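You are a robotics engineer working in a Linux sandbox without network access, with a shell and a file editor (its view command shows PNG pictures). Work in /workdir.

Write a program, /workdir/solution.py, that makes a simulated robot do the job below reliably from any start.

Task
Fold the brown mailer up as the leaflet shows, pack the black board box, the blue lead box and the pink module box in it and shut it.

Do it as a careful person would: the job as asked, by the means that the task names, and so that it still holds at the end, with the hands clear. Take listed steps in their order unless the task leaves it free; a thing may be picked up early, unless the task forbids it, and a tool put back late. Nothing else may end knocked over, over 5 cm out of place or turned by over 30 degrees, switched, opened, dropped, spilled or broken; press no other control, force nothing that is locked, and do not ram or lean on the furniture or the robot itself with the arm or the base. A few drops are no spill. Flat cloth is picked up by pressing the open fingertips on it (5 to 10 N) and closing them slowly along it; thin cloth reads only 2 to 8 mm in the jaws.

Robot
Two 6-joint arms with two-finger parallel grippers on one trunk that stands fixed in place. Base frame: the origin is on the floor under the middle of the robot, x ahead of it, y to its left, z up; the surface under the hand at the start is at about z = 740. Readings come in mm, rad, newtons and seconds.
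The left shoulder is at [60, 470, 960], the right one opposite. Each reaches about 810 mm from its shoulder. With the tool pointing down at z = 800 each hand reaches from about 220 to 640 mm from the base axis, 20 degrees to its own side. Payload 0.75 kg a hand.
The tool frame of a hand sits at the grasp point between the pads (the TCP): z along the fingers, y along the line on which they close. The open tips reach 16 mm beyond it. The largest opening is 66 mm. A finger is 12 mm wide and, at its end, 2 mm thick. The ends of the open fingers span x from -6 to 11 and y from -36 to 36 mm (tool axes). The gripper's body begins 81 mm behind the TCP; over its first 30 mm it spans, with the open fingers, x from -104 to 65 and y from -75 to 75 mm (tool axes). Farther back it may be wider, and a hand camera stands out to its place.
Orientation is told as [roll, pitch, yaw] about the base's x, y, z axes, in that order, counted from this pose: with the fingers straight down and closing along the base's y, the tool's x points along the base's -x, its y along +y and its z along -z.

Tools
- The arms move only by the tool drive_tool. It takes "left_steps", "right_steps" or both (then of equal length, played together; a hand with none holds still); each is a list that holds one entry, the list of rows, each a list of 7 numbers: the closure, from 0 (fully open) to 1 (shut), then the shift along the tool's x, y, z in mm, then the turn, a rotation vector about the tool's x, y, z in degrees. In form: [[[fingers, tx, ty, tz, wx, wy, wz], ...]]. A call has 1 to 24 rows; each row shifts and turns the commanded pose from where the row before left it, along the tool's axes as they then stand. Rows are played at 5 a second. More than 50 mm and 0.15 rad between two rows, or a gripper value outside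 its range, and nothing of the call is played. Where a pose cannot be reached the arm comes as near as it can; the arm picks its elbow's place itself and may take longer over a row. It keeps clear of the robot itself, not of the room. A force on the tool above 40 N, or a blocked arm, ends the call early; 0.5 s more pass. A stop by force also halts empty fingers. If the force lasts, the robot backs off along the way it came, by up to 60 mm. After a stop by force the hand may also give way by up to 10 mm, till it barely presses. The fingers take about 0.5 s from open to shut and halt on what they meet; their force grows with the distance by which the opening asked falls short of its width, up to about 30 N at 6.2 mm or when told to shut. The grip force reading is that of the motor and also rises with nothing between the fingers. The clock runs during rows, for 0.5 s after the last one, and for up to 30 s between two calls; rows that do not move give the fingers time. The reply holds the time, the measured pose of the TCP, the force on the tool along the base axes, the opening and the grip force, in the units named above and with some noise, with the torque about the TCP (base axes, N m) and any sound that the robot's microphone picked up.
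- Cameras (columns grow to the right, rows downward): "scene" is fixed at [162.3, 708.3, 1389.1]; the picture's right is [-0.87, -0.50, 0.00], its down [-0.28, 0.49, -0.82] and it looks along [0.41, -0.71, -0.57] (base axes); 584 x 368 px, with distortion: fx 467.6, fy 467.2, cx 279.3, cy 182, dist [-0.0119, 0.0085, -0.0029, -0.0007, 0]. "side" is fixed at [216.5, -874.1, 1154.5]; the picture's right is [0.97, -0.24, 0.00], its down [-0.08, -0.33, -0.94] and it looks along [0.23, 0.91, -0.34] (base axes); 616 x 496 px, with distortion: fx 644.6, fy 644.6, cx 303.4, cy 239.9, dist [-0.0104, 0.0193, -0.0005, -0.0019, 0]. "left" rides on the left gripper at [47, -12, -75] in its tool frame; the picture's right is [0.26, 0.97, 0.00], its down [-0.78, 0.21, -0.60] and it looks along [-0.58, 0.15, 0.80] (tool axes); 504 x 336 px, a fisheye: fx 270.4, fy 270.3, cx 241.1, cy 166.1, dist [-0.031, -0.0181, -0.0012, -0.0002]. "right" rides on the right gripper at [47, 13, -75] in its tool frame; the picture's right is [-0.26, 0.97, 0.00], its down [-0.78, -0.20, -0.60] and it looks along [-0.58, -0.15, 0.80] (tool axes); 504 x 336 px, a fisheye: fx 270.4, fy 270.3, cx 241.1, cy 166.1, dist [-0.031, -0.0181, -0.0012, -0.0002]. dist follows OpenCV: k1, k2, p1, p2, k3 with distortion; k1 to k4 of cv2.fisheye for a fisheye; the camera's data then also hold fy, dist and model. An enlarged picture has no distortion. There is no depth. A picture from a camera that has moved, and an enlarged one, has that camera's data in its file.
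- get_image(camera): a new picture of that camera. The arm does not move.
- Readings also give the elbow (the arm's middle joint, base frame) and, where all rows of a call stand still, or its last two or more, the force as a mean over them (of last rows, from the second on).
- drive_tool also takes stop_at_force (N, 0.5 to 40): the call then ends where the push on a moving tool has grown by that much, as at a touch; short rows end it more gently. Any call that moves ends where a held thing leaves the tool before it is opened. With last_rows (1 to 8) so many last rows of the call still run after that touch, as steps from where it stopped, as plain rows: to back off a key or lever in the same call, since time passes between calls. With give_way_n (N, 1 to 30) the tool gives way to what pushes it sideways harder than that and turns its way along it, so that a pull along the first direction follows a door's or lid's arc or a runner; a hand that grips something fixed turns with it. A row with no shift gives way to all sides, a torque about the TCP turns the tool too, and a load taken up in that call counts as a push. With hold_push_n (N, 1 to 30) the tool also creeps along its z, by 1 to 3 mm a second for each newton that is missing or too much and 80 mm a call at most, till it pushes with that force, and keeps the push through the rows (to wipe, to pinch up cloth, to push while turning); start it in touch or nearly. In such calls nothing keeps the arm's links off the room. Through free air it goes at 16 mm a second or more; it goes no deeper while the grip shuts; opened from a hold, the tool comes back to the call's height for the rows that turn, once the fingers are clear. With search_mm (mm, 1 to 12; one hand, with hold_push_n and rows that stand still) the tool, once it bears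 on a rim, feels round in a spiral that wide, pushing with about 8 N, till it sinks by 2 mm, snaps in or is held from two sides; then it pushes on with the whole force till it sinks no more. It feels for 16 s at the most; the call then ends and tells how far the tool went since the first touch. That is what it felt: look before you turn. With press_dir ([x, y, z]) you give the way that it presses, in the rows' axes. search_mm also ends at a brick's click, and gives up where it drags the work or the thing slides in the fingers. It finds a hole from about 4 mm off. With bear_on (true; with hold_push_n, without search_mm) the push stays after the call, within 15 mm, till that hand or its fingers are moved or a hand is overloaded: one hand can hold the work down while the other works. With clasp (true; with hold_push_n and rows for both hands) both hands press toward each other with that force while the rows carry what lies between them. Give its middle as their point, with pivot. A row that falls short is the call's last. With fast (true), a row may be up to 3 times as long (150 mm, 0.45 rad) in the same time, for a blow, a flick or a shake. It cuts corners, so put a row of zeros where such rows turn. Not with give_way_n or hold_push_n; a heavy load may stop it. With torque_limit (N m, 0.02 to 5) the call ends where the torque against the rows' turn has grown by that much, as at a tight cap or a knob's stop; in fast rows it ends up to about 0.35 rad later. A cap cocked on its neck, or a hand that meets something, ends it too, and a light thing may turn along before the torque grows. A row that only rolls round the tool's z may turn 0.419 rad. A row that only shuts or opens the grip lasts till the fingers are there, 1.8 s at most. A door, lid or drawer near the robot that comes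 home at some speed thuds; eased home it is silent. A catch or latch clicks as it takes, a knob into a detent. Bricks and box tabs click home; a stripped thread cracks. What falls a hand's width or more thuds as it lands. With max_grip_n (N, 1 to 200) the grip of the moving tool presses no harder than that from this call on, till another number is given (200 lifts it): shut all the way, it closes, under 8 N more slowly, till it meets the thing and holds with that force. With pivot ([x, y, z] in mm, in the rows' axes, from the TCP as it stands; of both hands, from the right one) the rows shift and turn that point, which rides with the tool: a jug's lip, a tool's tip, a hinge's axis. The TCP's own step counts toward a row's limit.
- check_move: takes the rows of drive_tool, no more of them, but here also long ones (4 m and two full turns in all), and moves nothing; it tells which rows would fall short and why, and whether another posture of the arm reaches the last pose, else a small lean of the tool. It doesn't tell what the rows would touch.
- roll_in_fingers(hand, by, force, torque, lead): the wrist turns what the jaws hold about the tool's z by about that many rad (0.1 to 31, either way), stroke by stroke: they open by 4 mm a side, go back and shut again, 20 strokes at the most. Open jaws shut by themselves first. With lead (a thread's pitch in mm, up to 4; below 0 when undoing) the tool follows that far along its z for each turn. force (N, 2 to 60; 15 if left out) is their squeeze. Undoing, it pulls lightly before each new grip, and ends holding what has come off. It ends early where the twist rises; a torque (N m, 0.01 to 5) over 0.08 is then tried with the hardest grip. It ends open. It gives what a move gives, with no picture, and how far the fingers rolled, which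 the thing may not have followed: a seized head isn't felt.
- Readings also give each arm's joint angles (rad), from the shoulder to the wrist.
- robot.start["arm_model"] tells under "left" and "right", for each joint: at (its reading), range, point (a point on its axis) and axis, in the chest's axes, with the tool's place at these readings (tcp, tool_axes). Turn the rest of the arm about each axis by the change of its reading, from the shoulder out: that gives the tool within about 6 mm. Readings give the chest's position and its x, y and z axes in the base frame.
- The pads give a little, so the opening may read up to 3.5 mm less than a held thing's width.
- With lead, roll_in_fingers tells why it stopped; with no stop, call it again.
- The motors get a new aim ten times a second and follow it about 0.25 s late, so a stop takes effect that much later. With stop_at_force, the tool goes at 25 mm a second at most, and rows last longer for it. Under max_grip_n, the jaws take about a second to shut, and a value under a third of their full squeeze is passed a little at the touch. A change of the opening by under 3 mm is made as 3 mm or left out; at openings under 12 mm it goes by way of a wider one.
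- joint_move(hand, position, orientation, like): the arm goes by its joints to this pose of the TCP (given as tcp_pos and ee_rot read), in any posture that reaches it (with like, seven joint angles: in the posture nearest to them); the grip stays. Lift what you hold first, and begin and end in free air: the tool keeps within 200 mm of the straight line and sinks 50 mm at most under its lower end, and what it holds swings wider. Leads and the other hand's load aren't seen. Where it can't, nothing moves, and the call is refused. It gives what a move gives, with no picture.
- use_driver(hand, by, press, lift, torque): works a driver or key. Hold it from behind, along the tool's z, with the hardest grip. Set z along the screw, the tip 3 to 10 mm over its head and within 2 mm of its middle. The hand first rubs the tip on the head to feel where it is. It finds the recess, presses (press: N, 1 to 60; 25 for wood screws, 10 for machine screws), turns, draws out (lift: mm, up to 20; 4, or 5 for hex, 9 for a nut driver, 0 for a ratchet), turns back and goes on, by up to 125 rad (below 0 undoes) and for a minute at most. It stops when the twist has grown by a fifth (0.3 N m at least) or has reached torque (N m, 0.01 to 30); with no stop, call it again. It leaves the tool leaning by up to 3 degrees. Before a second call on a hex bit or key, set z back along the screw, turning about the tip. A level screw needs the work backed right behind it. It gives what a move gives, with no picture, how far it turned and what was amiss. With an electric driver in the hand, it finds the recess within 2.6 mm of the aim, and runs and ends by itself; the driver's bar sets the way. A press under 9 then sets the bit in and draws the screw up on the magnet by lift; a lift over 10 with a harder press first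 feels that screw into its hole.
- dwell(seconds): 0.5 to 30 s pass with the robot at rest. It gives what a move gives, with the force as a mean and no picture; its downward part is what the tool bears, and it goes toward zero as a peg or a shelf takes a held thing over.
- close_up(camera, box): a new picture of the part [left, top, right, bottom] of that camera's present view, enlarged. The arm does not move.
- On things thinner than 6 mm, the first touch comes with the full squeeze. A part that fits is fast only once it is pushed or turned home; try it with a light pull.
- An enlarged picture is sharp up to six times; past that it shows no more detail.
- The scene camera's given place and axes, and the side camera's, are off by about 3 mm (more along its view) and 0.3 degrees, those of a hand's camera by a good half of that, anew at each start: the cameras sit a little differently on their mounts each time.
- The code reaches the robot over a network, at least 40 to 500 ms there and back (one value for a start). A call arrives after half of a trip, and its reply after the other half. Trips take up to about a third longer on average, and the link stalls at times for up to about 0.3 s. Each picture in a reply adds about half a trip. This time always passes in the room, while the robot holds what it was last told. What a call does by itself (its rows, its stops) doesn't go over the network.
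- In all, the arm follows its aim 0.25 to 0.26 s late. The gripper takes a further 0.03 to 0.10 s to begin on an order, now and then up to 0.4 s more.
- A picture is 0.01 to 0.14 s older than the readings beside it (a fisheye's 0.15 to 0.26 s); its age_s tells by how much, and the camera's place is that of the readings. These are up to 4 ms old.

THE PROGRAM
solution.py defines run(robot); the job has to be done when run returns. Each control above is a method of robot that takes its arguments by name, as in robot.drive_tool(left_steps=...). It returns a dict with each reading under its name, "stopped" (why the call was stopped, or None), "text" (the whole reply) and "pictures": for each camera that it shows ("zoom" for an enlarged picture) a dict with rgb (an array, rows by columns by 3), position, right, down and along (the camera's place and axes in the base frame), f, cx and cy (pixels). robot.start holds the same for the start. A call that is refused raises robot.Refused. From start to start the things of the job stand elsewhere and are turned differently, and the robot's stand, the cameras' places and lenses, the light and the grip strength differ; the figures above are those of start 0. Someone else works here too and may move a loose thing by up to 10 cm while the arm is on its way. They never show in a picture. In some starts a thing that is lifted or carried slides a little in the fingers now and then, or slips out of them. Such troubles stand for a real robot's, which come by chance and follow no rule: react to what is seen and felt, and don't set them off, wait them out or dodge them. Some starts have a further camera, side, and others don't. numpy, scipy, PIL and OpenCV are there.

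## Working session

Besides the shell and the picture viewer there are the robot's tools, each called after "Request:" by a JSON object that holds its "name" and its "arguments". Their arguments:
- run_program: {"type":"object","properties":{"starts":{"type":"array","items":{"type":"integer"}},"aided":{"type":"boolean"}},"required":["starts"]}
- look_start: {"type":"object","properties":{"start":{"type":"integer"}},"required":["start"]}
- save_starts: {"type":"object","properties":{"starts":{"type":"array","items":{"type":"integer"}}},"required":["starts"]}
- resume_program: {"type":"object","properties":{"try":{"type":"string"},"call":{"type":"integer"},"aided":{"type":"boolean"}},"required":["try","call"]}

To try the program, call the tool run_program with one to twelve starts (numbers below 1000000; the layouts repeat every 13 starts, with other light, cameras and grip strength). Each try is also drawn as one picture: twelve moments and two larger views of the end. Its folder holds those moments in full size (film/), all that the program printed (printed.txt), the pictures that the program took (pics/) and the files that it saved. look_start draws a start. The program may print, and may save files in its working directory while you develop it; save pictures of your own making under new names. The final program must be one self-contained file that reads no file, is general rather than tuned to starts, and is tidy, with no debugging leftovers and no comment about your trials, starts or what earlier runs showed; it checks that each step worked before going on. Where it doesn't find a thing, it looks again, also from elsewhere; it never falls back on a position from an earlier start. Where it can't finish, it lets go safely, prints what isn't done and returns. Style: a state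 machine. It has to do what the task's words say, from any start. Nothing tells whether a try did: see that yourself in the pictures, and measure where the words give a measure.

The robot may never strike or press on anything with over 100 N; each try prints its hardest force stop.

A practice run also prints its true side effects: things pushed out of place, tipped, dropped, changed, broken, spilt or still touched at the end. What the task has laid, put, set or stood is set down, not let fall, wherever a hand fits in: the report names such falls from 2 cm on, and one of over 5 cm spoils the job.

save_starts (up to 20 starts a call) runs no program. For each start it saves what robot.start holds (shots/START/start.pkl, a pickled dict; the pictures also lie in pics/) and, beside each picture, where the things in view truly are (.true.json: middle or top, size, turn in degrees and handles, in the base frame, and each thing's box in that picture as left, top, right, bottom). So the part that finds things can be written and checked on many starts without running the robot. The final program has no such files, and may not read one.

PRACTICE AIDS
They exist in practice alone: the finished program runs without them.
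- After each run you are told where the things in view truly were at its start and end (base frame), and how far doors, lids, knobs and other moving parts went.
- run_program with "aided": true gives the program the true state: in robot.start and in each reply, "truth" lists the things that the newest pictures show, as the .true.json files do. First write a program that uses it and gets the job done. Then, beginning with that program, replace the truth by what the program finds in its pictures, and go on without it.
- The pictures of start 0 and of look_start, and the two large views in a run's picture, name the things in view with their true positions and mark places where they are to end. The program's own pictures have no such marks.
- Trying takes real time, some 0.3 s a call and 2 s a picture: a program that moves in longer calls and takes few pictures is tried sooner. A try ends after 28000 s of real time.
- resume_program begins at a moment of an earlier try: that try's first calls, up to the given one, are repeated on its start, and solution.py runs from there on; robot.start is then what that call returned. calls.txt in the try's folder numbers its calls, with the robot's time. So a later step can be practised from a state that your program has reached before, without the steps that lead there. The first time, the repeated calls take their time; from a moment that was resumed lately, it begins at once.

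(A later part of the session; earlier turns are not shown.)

View /workdir/tmp/m1.png

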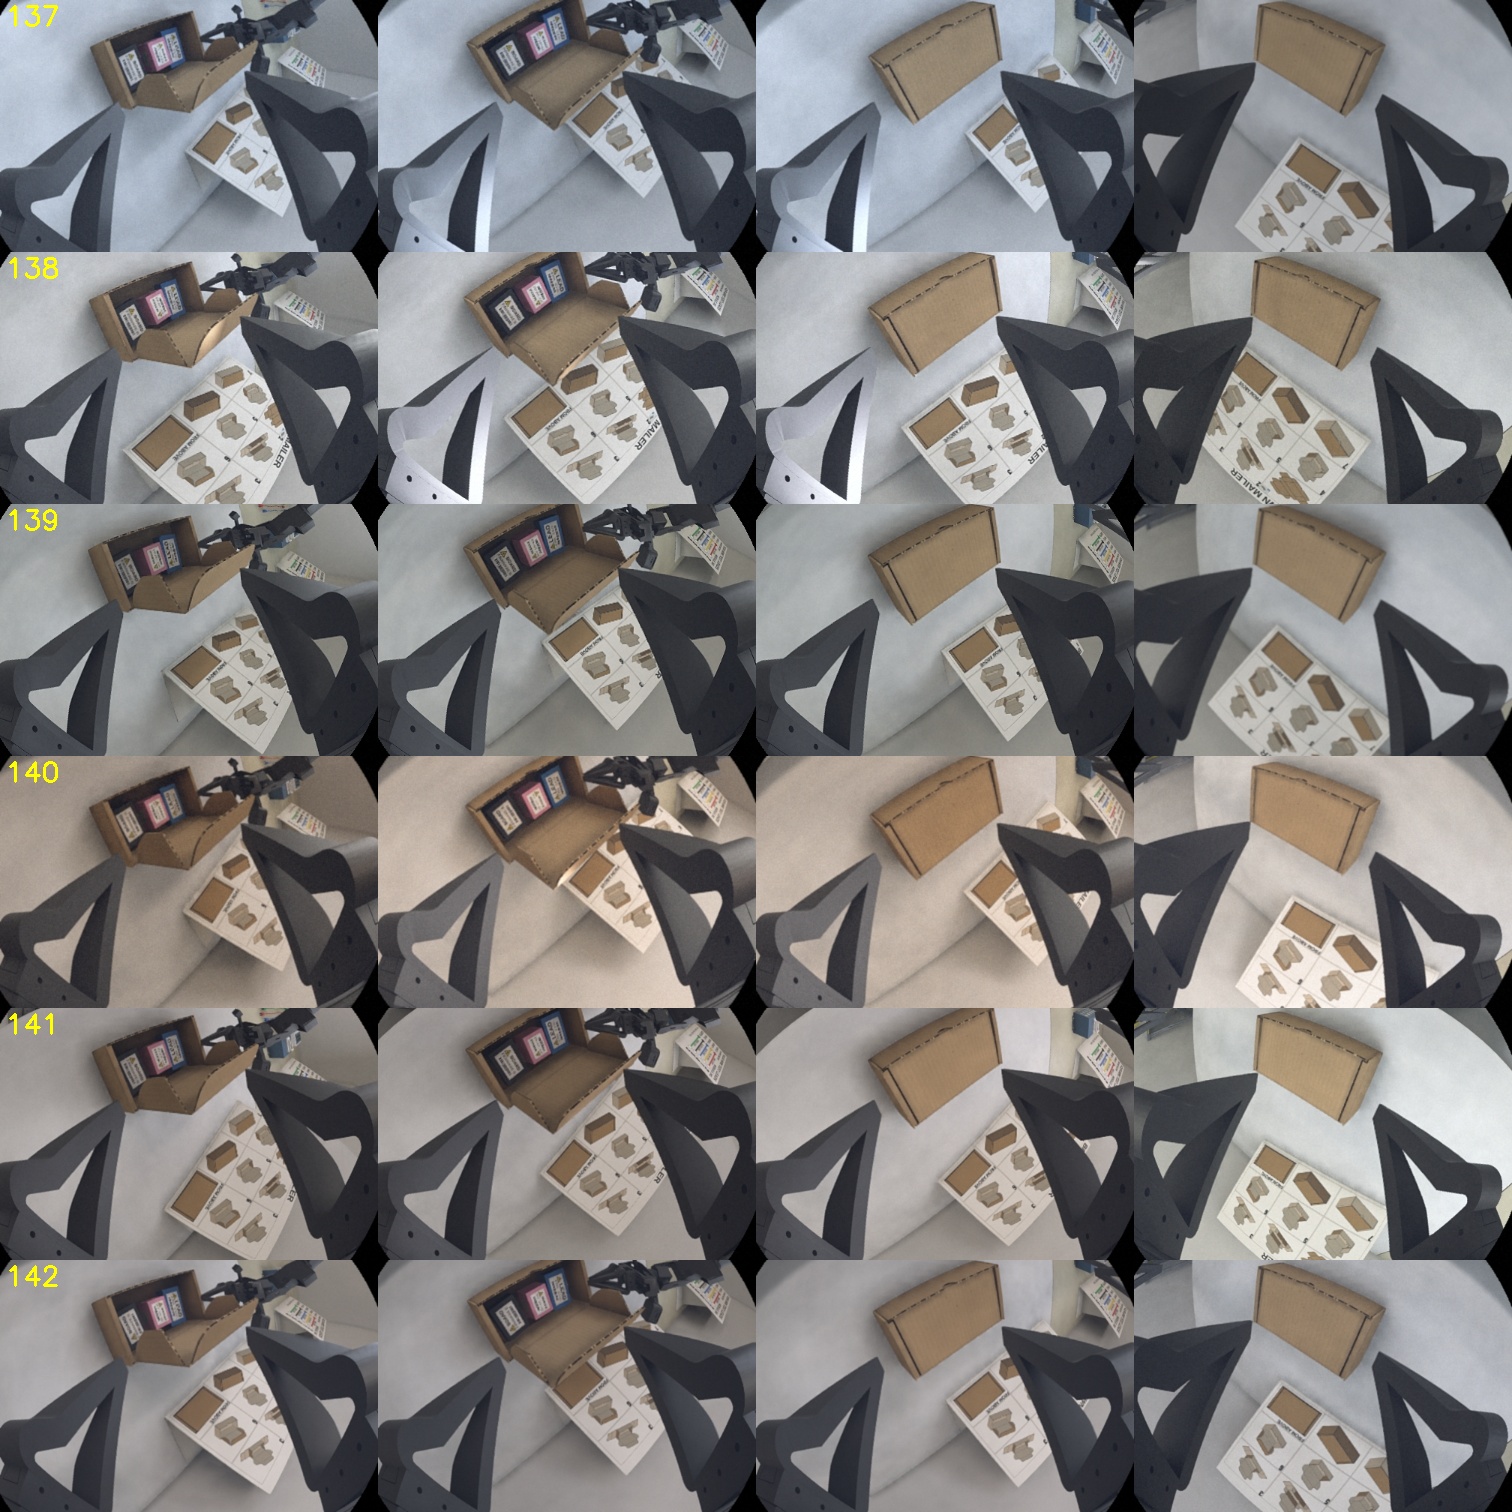

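View /workdir/tmp/m2.png

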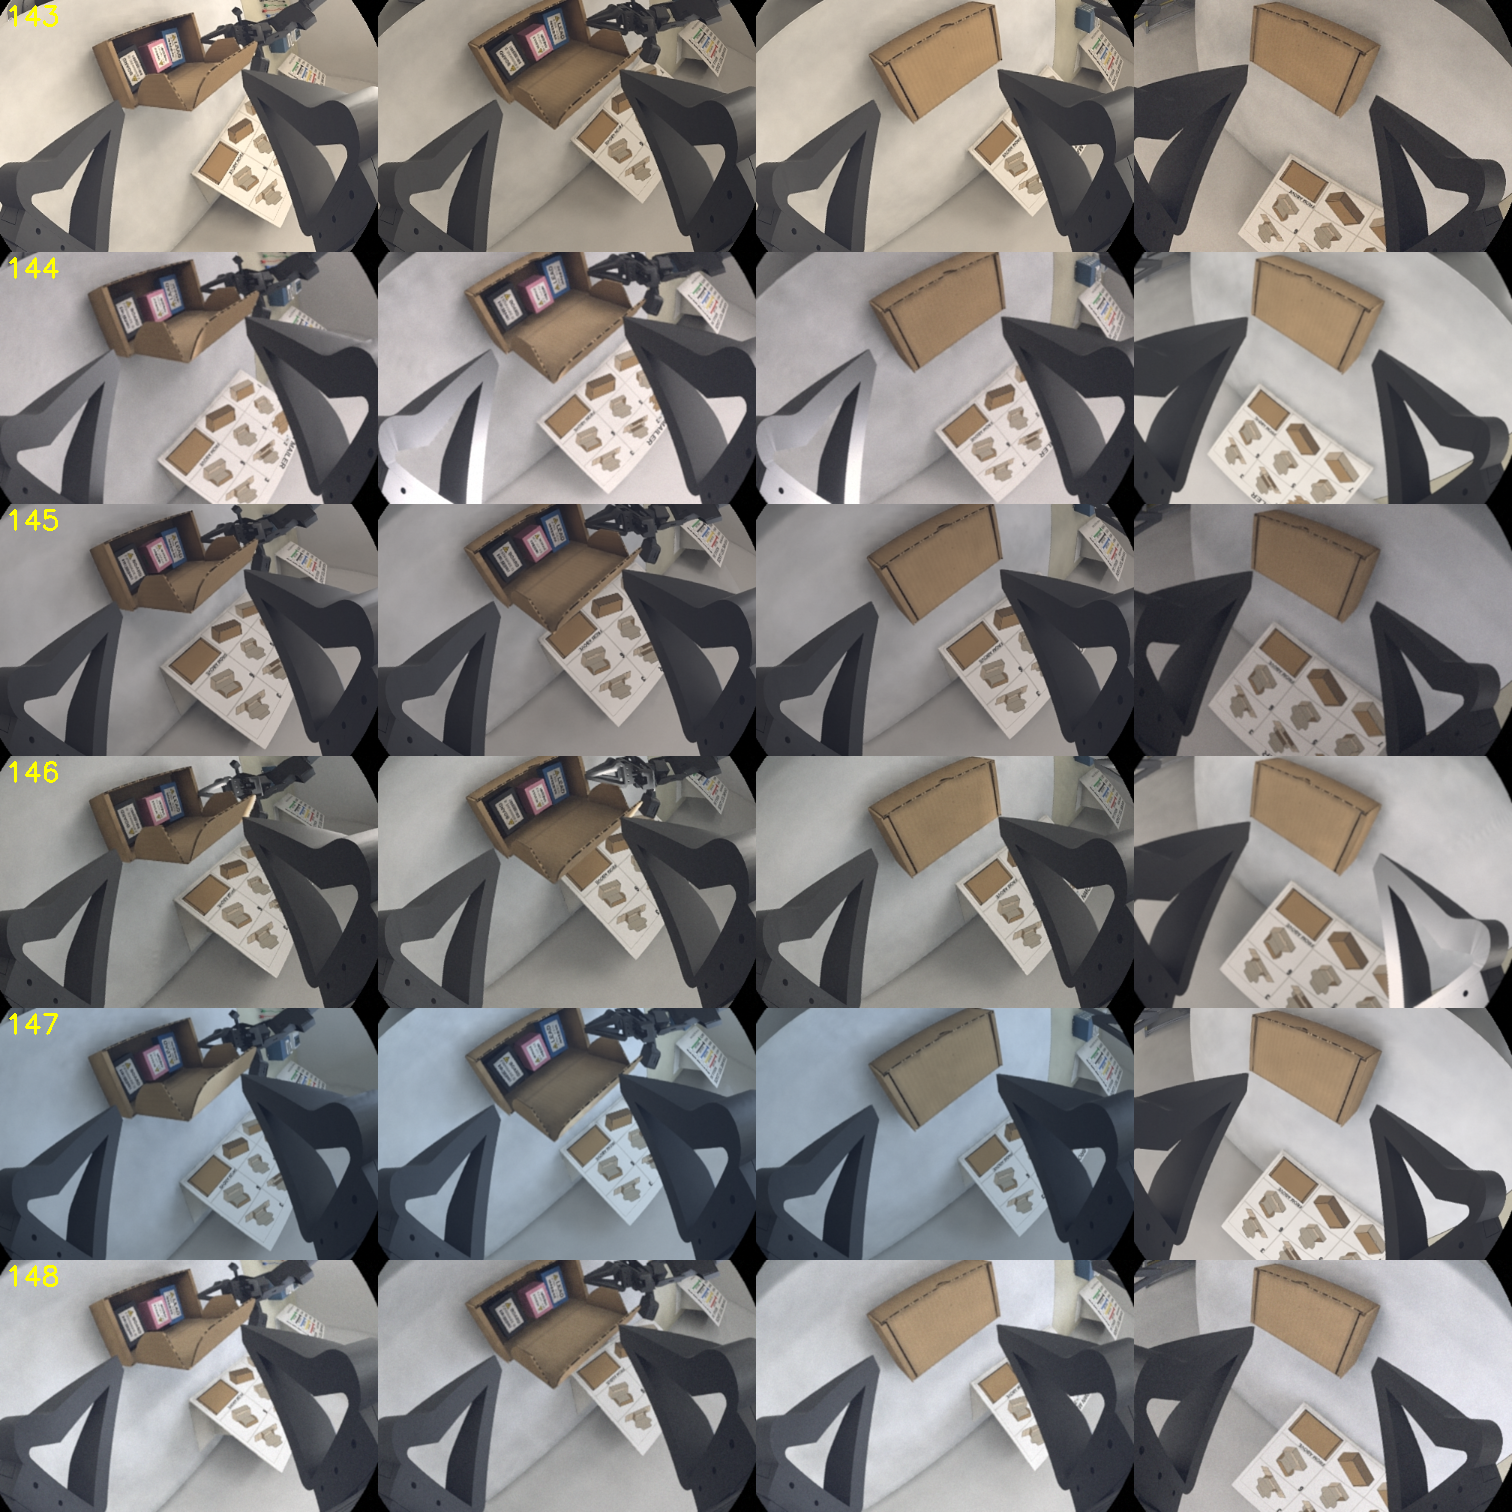

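```bash
cd /workdir; cat runs/119_start138/printed.txt; grep -n -i "stop\|left the" runs/119_start138/calls.txt | head -3; ls runs/119_start138 | head; ls runs/119_start138/pics/*_right.png | wc -l; head -30 solution.py; grep -n -i "start [0-9]\|trial\|earlier run\|debug\|pickle\|open(" solution.py; python3 - <<'EOF'
import ast,re
s=open('/workdir/solution.py').read(); t=ast.parse(s)
names=[n.name for n in ast.walk(t) if isinstance(n,(ast.FunctionDef,ast.ClassDef))]+[x.id for n in t.body if isinstance(n,ast.Assign) for a in n.targets for x in ast.walk(a) if isinstance(x,ast.Name)]
print('unused:',[n for n in set(names) if len(re.findall(r'\b'+n+r'\b',s))<2 and not n.startswith(('do_','__'))])
print('longest',max(map(len,s.split('\n'))), 'semicolons',[l for l in s.split('\n') if ';' in l and '"""' not in l and '#' not in l][:5])
EOF
```

```text
trouble: the arm was stopped: stopped in row 7 (right hand): the held thing left the tool; the commanded pose is now the measured one
The mailer is folded, packed and shut.
calls.txt
film
film.png
pics
printed.txt
solution.py
95
"""Folds the mailer, packs the three boxes in it and shuts it.

The blank is fitted to the pictures as a model of hinged panels, which also tells where the
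hands and cameras truly are. One hand pins the card while the other folds; each crease is
overbent and kept so for a while. Job, at the end of the file, is the state machine.
"""

import re
from contextlib import suppress

import cv2
import numpy as np
from scipy.optimize import least_squares
from scipy.spatial.transform import Rotation

HANDS = ("left", "right")
SIGN = {"left": 1, "right": -1}
OTHER = {"left": "right", "right": "left"}
TABLE = 740.0
UP = np.array([0.0, 0.0, 1.0])
DOWNWARD = np.diag([-1.0, 1.0, -1.0])


# ---------------------------------------------------------------- geometry

def unit(v):
    v = np.asarray(v, float)
    return v / (np.linalg.norm(v, axis=-1, keepdims=True) + 1e-12)


unused: []
longest 108 semicolons ['hands and cameras truly are. One hand pins the card while the other folds; each crease is']
```

View /workdir/runs/119_start138/film.png

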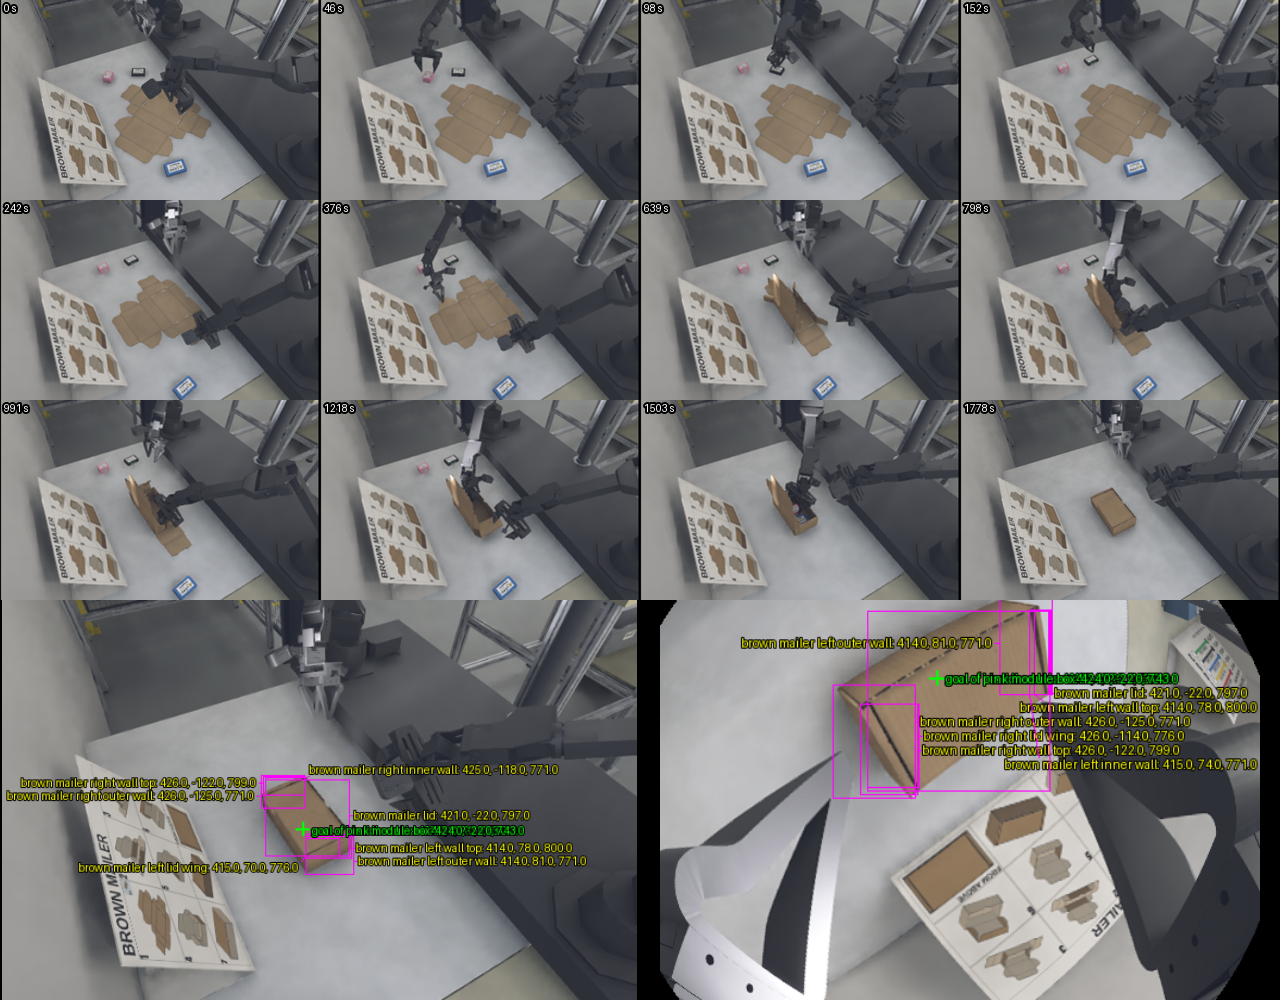

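Request:
{"name": "run_program", "arguments": {"starts": [149,2150,30151,4152,50153,6154,70155,8156,90157,10158,110159,12160]}}

```text
start 149: the program ran to its end; ended at 1812 s after 853 calls; force stops 0; side effects: none; picture: runs/120_start149/film.png
truly, at the start (base frame, mm): brown mailer middle [334.0, -59.0, 741.0], turned -94.0 degrees; black board box middle [514.0, -387.0, 749.0], turned -41.0 degrees; brown mailer inside top [338.0, -59.0, 743.0], turned -94.0 degrees; blue lead box middle [586.0, 242.0, 750.0], turned 13.0 degrees; pink module box middle [663.0, -162.0, 757.0], turned -165.0 degrees; brown mailer left wall top middle [345.0, 105.0, 741.0], turned to 0.0 degrees (shut 90.0, open 0.0); brown mailer left outer wall middle [343.0, 73.0, 741.0], turned to -0.0 degrees (shut 90.0, open 0.0); brown mailer left inner wall middle [347.0, 137.0, 741.0], turned to 0.0 degrees (shut 90.0, open 0.0); brown mailer left front ear middle [258.0, 71.0, 741.0], turned to -0.0 degrees (shut 90.0, open 0.0); brown mailer left back ear middle [426.0, 60.0, 741.0], turned to 0.0 degrees (shut 90.0, open 0.0); brown mailer right wall top middle [323.0, -224.0, 741.0], turned to 0.0 degrees (shut 90.0, open 0.0); brown mailer right inner wall middle [321.0, -255.0, 741.0], turned to 0.0 degrees (shut 90.0, open 0.0); brown mailer right outer wall middle [325.0, -191.0, 741.0], turned to -0.0 degrees (shut 90.0, open 0.0); brown mailer right back ear middle [410.0, -189.0, 741.0], turned to 0.0 degrees (shut 90.0, open 0.0); brown mailer right front ear middle [242.0, -178.0, 741.0], turned to -0.0 degrees (shut 90.0, open 0.0); brown mailer front wall middle [249.0, -53.0, 741.0], turned to 0.0 degrees (shut 90.0, open 0.0)
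truly, at the end (base frame, mm): brown mailer middle [417.0, -22.0, 741.0], turned -86.0 degrees; black board box middle [421.0, -75.0, 752.0], turned 4.0 degrees; brown mailer inside top [421.0, -22.0, 743.0], turned -86.0 degrees; blue lead box middle [421.0, 33.0, 753.0], turned 1.0 degrees; pink module box middle [420.0, -18.0, 760.0], turned -177.0 degrees; brown mailer right wall top middle [423.0, -122.0, 799.0], turned to 92.4 degrees (shut 90.0, open 0.0); brown mailer left wall top middle [411.0, 78.0, 799.0], turned to 94.1 degrees (shut 90.0, open 0.0); brown mailer right front ear middle [392.0, -124.0, 769.0], turned to 89.5 degrees (shut 90.0, open 0.0); brown mailer left front ear middle [379.0, 76.0, 769.0], turned to 89.6 degrees (shut 90.0, open 0.0); brown mailer right lid wing middle [424.0, -113.0, 776.0], turned to 93.2 degrees (shut 90.0, open 0.0); brown mailer left lid wing middle [412.0, 70.0, 776.0], turned to 90.5 degrees (shut 90.0, open 0.0); brown mailer right outer wall middle [424.0, -125.0, 771.0], turned to 89.5 degrees (shut 90.0, open 0.0); brown mailer right inner wall middle [423.0, -118.0, 771.0], turned to 86.9 degrees (shut 90.0, open 0.0); brown mailer left outer wall middle [410.0, 81.0, 771.0], turned to 89.5 degrees (shut 90.0, open 0.0); brown mailer left inner wall middle [411.0, 74.0, 771.0], turned to 85.2 degrees (shut 90.0, open 0.0); brown mailer lid middle [418.0, -22.0, 797.0], turned to 91.5 degrees (shut 90.0, open 0.0)
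truly, parts that move: brown mailer left wall top turns from 90 (shut) to 0 (open) degrees: 0 at the start, -0.7 to 98.6 on the way, 94.1 at the end; brown mailer left outer wall turns from 90 (shut) to 0 (open) degrees: -0 at the start, -1 to 90.5 on the way, 89.5 at the end; brown mailer left inner wall turns from 90 (shut) to 0 (open) degrees: 0 at the start, -0.2 to 110.3 on the way, 85.2 at the end; brown mailer left front ear turns from 90 (shut) to 0 (open) degrees: -0 at the start, -68.9 to 156.3 on the way, 89.6 at the end; brown mailer left back ear turns from 90 (shut) to 0 (open) degrees: 0 at the start, -71 to 149.7 on the way, 89.5 at the end; brown mailer right wall top turns from 90 (shut) to 0 (open) degrees: 0 at the start, -0.2 to 99.1 on the way, 92.4 at the end; brown mailer right inner wall turns from 90 (shut) to 0 (open) degrees: 0 at the start, -0.1 to 109.5 on the way, 86.9 at the end; brown mailer right outer wall turns from 90 (shut) to 0 (open) degrees: -0 at the start, -0.1 to 90.5 on the way, 89.5 at the end
The mailer is folded, packed and shut.

start 2150: the program ran to its end; ended at 1756 s after 925 calls; force stops 0; side effects: none; picture: runs/120_start2150/film.png
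truly, at the start (base frame, mm): brown mailer middle [322.0, 14.0, 741.0], turned -84.0 degrees; black board box middle [491.0, -435.0, 749.0], turned 21.0 degrees; brown mailer inside top [326.0, 15.0, 743.0], turned -84.0 degrees; blue lead box middle [567.0, 263.0, 750.0], turned -77.0 degrees; pink module box middle [413.0, -306.0, 757.0], turned 126.0 degrees; brown mailer right inner wall middle [342.0, -181.0, 741.0], turned to 0.0 degrees (shut 90.0, open 0.0); brown mailer front wall middle [237.0, 6.0, 741.0], turned to 0.0 degrees (shut 90.0, open 0.0); brown mailer right wall top middle [339.0, -150.0, 741.0], turned to 0.0 degrees (shut 90.0, open 0.0); brown mailer left front ear middle [225.0, 130.0, 741.0], turned to -0.0 degrees (shut 90.0, open 0.0); brown mailer left outer wall middle [308.0, 146.0, 741.0], turned to -0.0 degrees (shut 90.0, open 0.0); brown mailer back wall middle [407.0, 23.0, 741.0], turned to -0.0 degrees (shut 90.0, open 0.0); brown mailer right outer wall middle [335.0, -118.0, 741.0], turned to -0.0 degrees (shut 90.0, open 0.0); brown mailer left wall top middle [305.0, 178.0, 741.0], turned to 0.0 degrees (shut 90.0, open 0.0); brown mailer left back ear middle [393.0, 147.0, 741.0], turned to 0.0 degrees (shut 90.0, open 0.0); brown mailer right back ear middle [418.0, -101.0, 741.0], turned to 0.0 degrees (shut 90.0, open 0.0); brown mailer right front ear middle [251.0, -118.0, 741.0], turned to -0.0 degrees (shut 90.0, open 0.0)
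truly, at the end (base frame, mm): brown mailer middle [404.0, -20.0, 741.0], turned -85.0 degrees; pink module box middle [410.0, -16.0, 760.0], turned -175.0 degrees; brown mailer left wall top middle [395.0, 80.0, 799.0], turned to 93.6 degrees (shut 90.0, open 0.0); brown mailer right wall top middle [412.0, -120.0, 799.0], turned to 92.3 degrees (shut 90.0, open 0.0); brown mailer left front ear middle [364.0, 77.0, 769.0], turned to 89.7 degrees (shut 90.0, open 0.0); brown mailer left lid wing middle [397.0, 71.0, 776.0], turned to 90.5 degrees (shut 90.0, open 0.0); brown mailer left outer wall middle [395.0, 83.0, 771.0], turned to 89.5 degrees (shut 90.0, open 0.0); brown mailer left inner wall middle [396.0, 76.0, 771.0], turned to 85.7 degrees (shut 90.0, open 0.0); brown mailer right lid wing middle [412.0, -111.0, 776.0], turned to 91.5 degrees (shut 90.0, open 0.0); brown mailer right outer wall middle [412.0, -123.0, 771.0], turned to 89.5 degrees (shut 90.0, open 0.0); brown mailer right inner wall middle [412.0, -116.0, 771.0], turned to 87.0 degrees (shut 90.0, open 0.0); brown mailer lid middle [404.0, -20.0, 797.0], turned to 91.5 degrees (shut 90.0, open 0.0); brown mailer front wall middle [347.0, -25.0, 770.0], turned to 89.4 degrees (shut 90.0, open 0.0); brown mailer tuck flap middle [350.0, -25.0, 769.0], turned to 88.0 degrees (shut 90.0, open 0.0); brown mailer back wall middle [460.0, -16.0, 771.0], turned to 90.9 degrees (shut 90.0, open 0.0)
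truly, parts that move: brown mailer right inner wall turns from 90 (shut) to 0 (open) degrees: 0 at the start, 0 to 109 on the way, 87 at the end; brown mailer front wall turns from 90 (shut) to 0 (open) degrees: 0 at the start, 0 to 159.8 on the way, 89.4 at the end; brown mailer right wall top turns from 90 (shut) to 0 (open) degrees: 0 at the start, -0.2 to 98.3 on the way, 92.3 at the end; brown mailer left front ear turns from 90 (shut) to 0 (open) degrees: -0 at the start, -69.6 to 159.6 on the way, 89.7 at the end; brown mailer left outer wall turns from 90 (shut) to 0 (open) degrees: -0 at the start, -2.1 to 90.5 on the way, 89.5 at the end; brown mailer back wall turns from 90 (shut) to 0 (open) degrees: -0 at the start, -0.1 to 160.7 on the way, 90.9 at the end; brown mailer right outer wall turns from 90 (shut) to 0 (open) degrees: -0 at the start, -0.1 to 90.6 on the way, 89.5 at the end; brown mailer left wall top turns from 90 (shut) to 0 (open) degrees: 0 at the start, -0.8 to 99.1 on the way, 93.6 at the end
trouble: the arm was stopped: stopped in row 16 (left hand): the held thing left the tool; the commanded pose is now the measured one
trouble: the arm was stopped: stopped in row 8 (left hand): the held thing left the tool; the commanded pose is now the measured one
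The mailer is folded, packed and shut.

start 30151: the program ran to its end; ended at 1925 s after 964 calls; force stops 0; side effects: none; picture: runs/120_start30151/film.png
truly, at the start (base frame, mm): brown mailer middle [398.0, -119.0, 741.0], turned -111.0 degrees; black board box middle [574.0, -363.0, 749.0], turned -156.0 degrees; brown mailer inside top [401.0, -120.0, 743.0], turned -111.0 degrees; blue lead box middle [557.0, 314.0, 750.0], turned -136.0 degrees; pink module box middle [446.0, -351.0, 757.0], turned 108.0 degrees; brown mailer left front ear middle [363.0, 28.0, 741.0], turned to -0.0 degrees (shut 90.0, open 0.0); brown mailer right inner wall middle [328.0, -303.0, 741.0], turned to 0.0 degrees (shut 90.0, open 0.0); brown mailer right back ear middle [432.0, -265.0, 741.0], turned to 0.0 degrees (shut 90.0, open 0.0); brown mailer right wall top middle [339.0, -273.0, 741.0], turned to 0.0 degrees (shut 90.0, open 0.0); brown mailer right outer wall middle [351.0, -243.0, 741.0], turned to -0.0 degrees (shut 90.0, open 0.0); brown mailer left outer wall middle [445.0, 5.0, 741.0], turned to -0.0 degrees (shut 90.0, open 0.0); brown mailer left wall top middle [456.0, 35.0, 741.0], turned to 0.0 degrees (shut 90.0, open 0.0); brown mailer right lid wing middle [517.0, -285.0, 741.0], turned to 0.0 degrees (shut 90.0, open 0.0); brown mailer left inner wall middle [467.0, 65.0, 741.0], turned to 0.0 degrees (shut 90.0, open 0.0); brown mailer front wall middle [318.0, -89.0, 741.0], turned to 0.0 degrees (shut 90.0, open 0.0); brown mailer right front ear middle [275.0, -206.0, 741.0], turned to -0.0 degrees (shut 90.0, open 0.0)
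truly, at the end (base frame, mm): brown mailer middle [407.0, -21.0, 741.0], turned -89.0 degrees; black board box middle [412.0, -77.0, 752.0], turned -175.0 degrees; brown mailer inside top [411.0, -21.0, 743.0], turned -89.0 degrees; blue lead box middle [413.0, 32.0, 753.0], turned 177.0 degrees; pink module box middle [407.0, -21.0, 760.0], turned -178.0 degrees; brown mailer left wall top middle [404.0, 79.0, 799.0], turned to 92.8 degrees (shut 90.0, open 0.0); brown mailer right wall top middle [409.0, -122.0, 799.0], turned to 92.2 degrees (shut 90.0, open 0.0); brown mailer left front ear middle [372.0, 78.0, 769.0], turned to 89.7 degrees (shut 90.0, open 0.0); brown mailer right front ear middle [377.0, -122.0, 769.0], turned to 89.5 degrees (shut 90.0, open 0.0); brown mailer left lid wing middle [405.0, 70.0, 776.0], turned to 91.8 degrees (shut 90.0, open 0.0); brown mailer left outer wall middle [404.0, 82.0, 771.0], turned to 89.5 degrees (shut 90.0, open 0.0); brown mailer right lid wing middle [409.0, -114.0, 776.0], turned to 88.9 degrees (shut 90.0, open 0.0); brown mailer left inner wall middle [404.0, 75.0, 771.0], turned to 86.4 degrees (shut 90.0, open 0.0); brown mailer right outer wall middle [409.0, -125.0, 771.0], turned to 89.5 degrees (shut 90.0, open 0.0); brown mailer right inner wall middle [409.0, -118.0, 771.0], turned to 87.1 degrees (shut 90.0, open 0.0); brown mailer lid middle [407.0, -21.0, 797.0], turned to 91.5 degrees (shut 90.0, open 0.0)
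truly, parts that move: brown mailer left front ear turns from 90 (shut) to 0 (open) degrees: -0 at the start, -61.2 to 160.1 on the way, 89.7 at the end; brown mailer right inner wall turns from 90 (shut) to 0 (open) degrees: 0 at the start, -0.1 to 109.3 on the way, 87.1 at the end; brown mailer right back ear turns from 90 (shut) to 0 (open) degrees: 0 at the start, -75.2 to 147.7 on the way, 89.5 at the end; brown mailer right wall top turns from 90 (shut) to 0 (open) degrees: 0 at the start, -0.6 to 98 on the way, 92.2 at the end; brown mailer right outer wall turns from 90 (shut) to 0 (open) degrees: -0 at the start, -0.1 to 91 on the way, 89.5 at the end; brown mailer left outer wall turns from 90 (shut) to 0 (open) degrees: -0 at the start, -1 to 90.6 on the way, 89.5 at the end; brown mailer left wall top turns from 90 (shut) to 0 (open) degrees: 0 at the start, -0.7 to 99 on the way, 92.8 at the end; brown mailer right lid wing turns from 90 (shut) to 0 (open) degrees: 0 at the start, -35.4 to 147.8 on the way, 88.9 at the end
The mailer is folded, packed and shut.

start 4152: the program ran to its end; ended at 1863 s after 926 calls; force stops 1, the hardest at 40 N; side effects: none; picture: runs/120_start4152/film.png
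truly, at the start (base frame, mm): brown mailer middle [322.0, 14.0, 741.0], turned -84.0 degrees; black board box middle [492.0, -435.0, 749.0], turned 21.0 degrees; brown mailer inside top [326.0, 15.0, 743.0], turned -84.0 degrees; blue lead box middle [567.0, 263.0, 750.0], turned -77.0 degrees; pink module box middle [413.0, -306.0, 757.0], turned 126.0 degrees; brown mailer back wall middle [407.0, 23.0, 741.0], turned to -0.0 degrees (shut 90.0, open 0.0); brown mailer left outer wall middle [308.0, 146.0, 741.0], turned to -0.0 degrees (shut 90.0, open 0.0); brown mailer left back ear middle [393.0, 147.0, 741.0], turned to 0.0 degrees (shut 90.0, open 0.0); brown mailer right inner wall middle [342.0, -181.0, 741.0], turned to 0.0 degrees (shut 90.0, open 0.0); brown mailer front wall middle [237.0, 6.0, 741.0], turned to 0.0 degrees (shut 90.0, open 0.0); brown mailer left wall top middle [305.0, 178.0, 741.0], turned to 0.0 degrees (shut 90.0, open 0.0); brown mailer lid middle [490.0, 32.0, 741.0], turned to -0.0 degrees (shut 90.0, open 0.0); brown mailer left front ear middle [225.0, 130.0, 741.0], turned to -0.0 degrees (shut 90.0, open 0.0); brown mailer right wall top middle [339.0, -150.0, 741.0], turned to 0.0 degrees (shut 90.0, open 0.0); brown mailer left lid wing middle [480.0, 144.0, 741.0], turned to 0.0 degrees (shut 90.0, open 0.0); brown mailer left inner wall middle [302.0, 210.0, 741.0], turned to 0.0 degrees (shut 90.0, open 0.0)
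truly, at the end (base frame, mm): brown mailer middle [403.0, -18.0, 741.0], turned -84.0 degrees; black board box middle [417.0, -69.0, 752.0], turned 10.0 degrees; brown mailer inside top [407.0, -17.0, 743.0], turned -84.0 degrees; blue lead box middle [403.0, 40.0, 753.0], turned -176.0 degrees; pink module box middle [404.0, -12.0, 760.0], turned -175.0 degrees; brown mailer left wall top middle [393.0, 82.0, 799.0], turned to 93.6 degrees (shut 90.0, open 0.0); brown mailer right wall top middle [414.0, -117.0, 799.0], turned to 92.2 degrees (shut 90.0, open 0.0); brown mailer left front ear middle [361.0, 78.0, 769.0], turned to 89.6 degrees (shut 90.0, open 0.0); brown mailer right front ear middle [382.0, -121.0, 769.0], turned to 89.5 degrees (shut 90.0, open 0.0); brown mailer left lid wing middle [394.0, 73.0, 776.0], turned to 91.5 degrees (shut 90.0, open 0.0); brown mailer left outer wall middle [392.0, 85.0, 771.0], turned to 89.5 degrees (shut 90.0, open 0.0); brown mailer left inner wall middle [393.0, 78.0, 771.0], turned to 85.7 degrees (shut 90.0, open 0.0); brown mailer right lid wing middle [413.0, -108.0, 776.0], turned to 93.8 degrees (shut 90.0, open 0.0); brown mailer right outer wall middle [414.0, -121.0, 771.0], turned to 89.5 degrees (shut 90.0, open 0.0); brown mailer right inner wall middle [413.0, -114.0, 771.0], turned to 87.1 degrees (shut 90.0, open 0.0); brown mailer lid middle [404.0, -18.0, 797.0], turned to 91.5 degrees (shut 90.0, open 0.0)
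truly, parts that move: brown mailer back wall turns from 90 (shut) to 0 (open) degrees: -0 at the start, -0.1 to 160.7 on the way, 91.3 at the end; brown mailer left outer wall turns from 90 (shut) to 0 (open) degrees: -0 at the start, -1.7 to 90.5 on the way, 89.5 at the end; brown mailer left back ear turns from 90 (shut) to 0 (open) degrees: 0 at the start, -73.6 to 149.2 on the way, 89.5 at the end; brown mailer right inner wall turns from 90 (shut) to 0 (open) degrees: 0 at the start, -0.1 to 107.4 on the way, 87.1 at the end; brown mailer front wall turns from 90 (shut) to 0 (open) degrees: 0 at the start, 0 to 161.1 on the way, 89.4 at the end; brown mailer left wall top turns from 90 (shut) to 0 (open) degrees: 0 at the start, -0.7 to 98.9 on the way, 93.6 at the end; brown mailer lid turns from 90 (shut) to 0 (open) degrees: -0 at the start, -11.4 to 91.5 on the way, 91.5 at the end; brown mailer left front ear turns from 90 (shut) to 0 (open) degrees: -0 at the start, -73.8 to 155.3 on the way, 89.6 at the end
trouble: the arm was stopped: stopped in row 9 (right hand): the force on the tool passed its limit at 40 N (the readings are from after the stop); the commanded pose is now the measured one
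The mailer is folded, packed and shut.

start 50153: the program ran to its end; ended at 603 s after 594 calls; force stops 0; side effects: none; picture: runs/120_start50153/film.png
truly, at the start (base frame, mm): brown mailer middle [429.0, -142.0, 741.0], turned -4.0 degrees; black board box middle [290.0, -478.0, 749.0], turned -31.0 degrees; brown mailer inside top [429.0, -138.0, 743.0], turned -4.0 degrees; blue lead box middle [525.0, 289.0, 750.0], turned 37.0 degrees; pink module box middle [280.0, -291.0, 757.0], turned 112.0 degrees; brown mailer left lid wing middle [327.0, 35.0, 741.0], turned to 0.0 degrees (shut 90.0, open 0.0); brown mailer lid middle [440.0, 27.0, 741.0], turned to -0.0 degrees (shut 90.0, open 0.0); brown mailer left back ear middle [310.0, -50.0, 741.0], turned to 0.0 degrees (shut 90.0, open 0.0); brown mailer back wall middle [435.0, -56.0, 741.0], turned to -0.0 degrees (shut 90.0, open 0.0); brown mailer tuck flap middle [445.0, 107.0, 741.0], turned to -0.0 degrees (shut 90.0, open 0.0); brown mailer left outer wall middle [297.0, -134.0, 741.0], turned to -0.0 degrees (shut 90.0, open 0.0); brown mailer left wall top middle [265.0, -132.0, 741.0], turned to 0.0 degrees (shut 90.0, open 0.0); brown mailer left inner wall middle [233.0, -130.0, 741.0], turned to 0.0 degrees (shut 90.0, open 0.0); brown mailer right lid wing middle [553.0, 21.0, 741.0], turned to 0.0 degrees (shut 90.0, open 0.0); brown mailer front wall middle [424.0, -227.0, 741.0], turned to 0.0 degrees (shut 90.0, open 0.0); brown mailer right back ear middle [559.0, -66.0, 741.0], turned to 0.0 degrees (shut 90.0, open 0.0)
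truly, at the end (base frame, mm): brown mailer middle [429.0, -142.0, 741.0], turned -4.0 degrees; black board box middle [290.0, -478.0, 749.0], turned -31.0 degrees; brown mailer inside top [429.0, -138.0, 743.0], turned -4.0 degrees; blue lead box middle [473.0, 342.0, 750.0], turned 12.0 degrees; pink module box middle [219.0, -269.0, 757.0], turned 106.0 degrees; brown mailer left lid wing middle [327.0, 35.0, 741.0], turned to 0.0 degrees (shut 90.0, open 0.0); brown mailer left front ear middle [299.0, -218.0, 741.0], turned to -0.0 degrees (shut 90.0, open 0.0); brown mailer left outer wall middle [297.0, -134.0, 741.0], turned to -0.0 degrees (shut 90.0, open 0.0); brown mailer left wall top middle [265.0, -132.0, 741.0], turned to 0.0 degrees (shut 90.0, open 0.0); brown mailer front wall middle [424.0, -227.0, 741.0], turned to 0.0 degrees (shut 90.0, open 0.0); brown mailer tuck flap middle [445.0, 107.0, 741.0], turned to -0.0 degrees (shut 90.0, open 0.0); brown mailer left back ear middle [310.0, -50.0, 741.0], turned to 0.0 degrees (shut 90.0, open 0.0); brown mailer left inner wall middle [233.0, -130.0, 741.0], turned to 0.0 degrees (shut 90.0, open 0.0); brown mailer lid middle [440.0, 27.0, 741.0], turned to -0.0 degrees (shut 90.0, open 0.0); brown mailer back wall middle [435.0, -56.0, 741.0], turned to -0.0 degrees (shut 90.0, open 0.0); brown mailer right front ear middle [548.0, -234.0, 741.0], turned to -0.0 degrees (shut 90.0, open 0.0)
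truly, parts that move: brown mailer left lid wing turns from 90 (shut) to 0 (open) degrees: 0 at the start, 0 to 0 on the way, 0 at the end; brown mailer lid turns from 90 (shut) to 0 (open) degrees: -0 at the start, -0 to -0 on the way, -0 at the end; brown mailer left back ear turns from 90 (shut) to 0 (open) degrees: 0 at the start, 0 to 0 on the way, 0 at the end; brown mailer back wall turns from 90 (shut) to 0 (open) degrees: -0 at the start, -0 to -0 on the way, -0 at the end; brown mailer tuck flap turns from 90 (shut) to 0 (open) degrees: -0 at the start, -0 to -0 on the way, -0 at the end; brown mailer left outer wall turns from 90 (shut) to 0 (open) degrees: -0 at the start, -0 to -0 on the way, -0 at the end; brown mailer left wall top turns from 90 (shut) to 0 (open) degrees: 0 at the start, 0 to 0 on the way, 0 at the end; brown mailer left inner wall turns from 90 (shut) to 0 (open) degrees: 0 at the start, 0 to 0 on the way, 0 at the end
trouble: the pink box is not to be seen
trouble: the pink box is not to be seen
trouble: the pink box is not to be seen
trouble: the pink box is not to be seen
trouble: the pink box is not to be seen
trouble: the pink box is not to be seen
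trouble: the pink box is not to be seen
trouble: the pink box is not to be seen
trouble: the pink box is not to be seen
trouble: the pink box is not to be seen
trouble: the pink box is not to be seen
trouble: the pink box is not to be seen
Not done: the step search failed. The mailer is not shut and these boxes are not packed: black, blue, pink.

start 6154: the program ran to its end; ended at 1831 s after 824 calls; force stops 0; side effects: none; picture: runs/120_start6154/film.png
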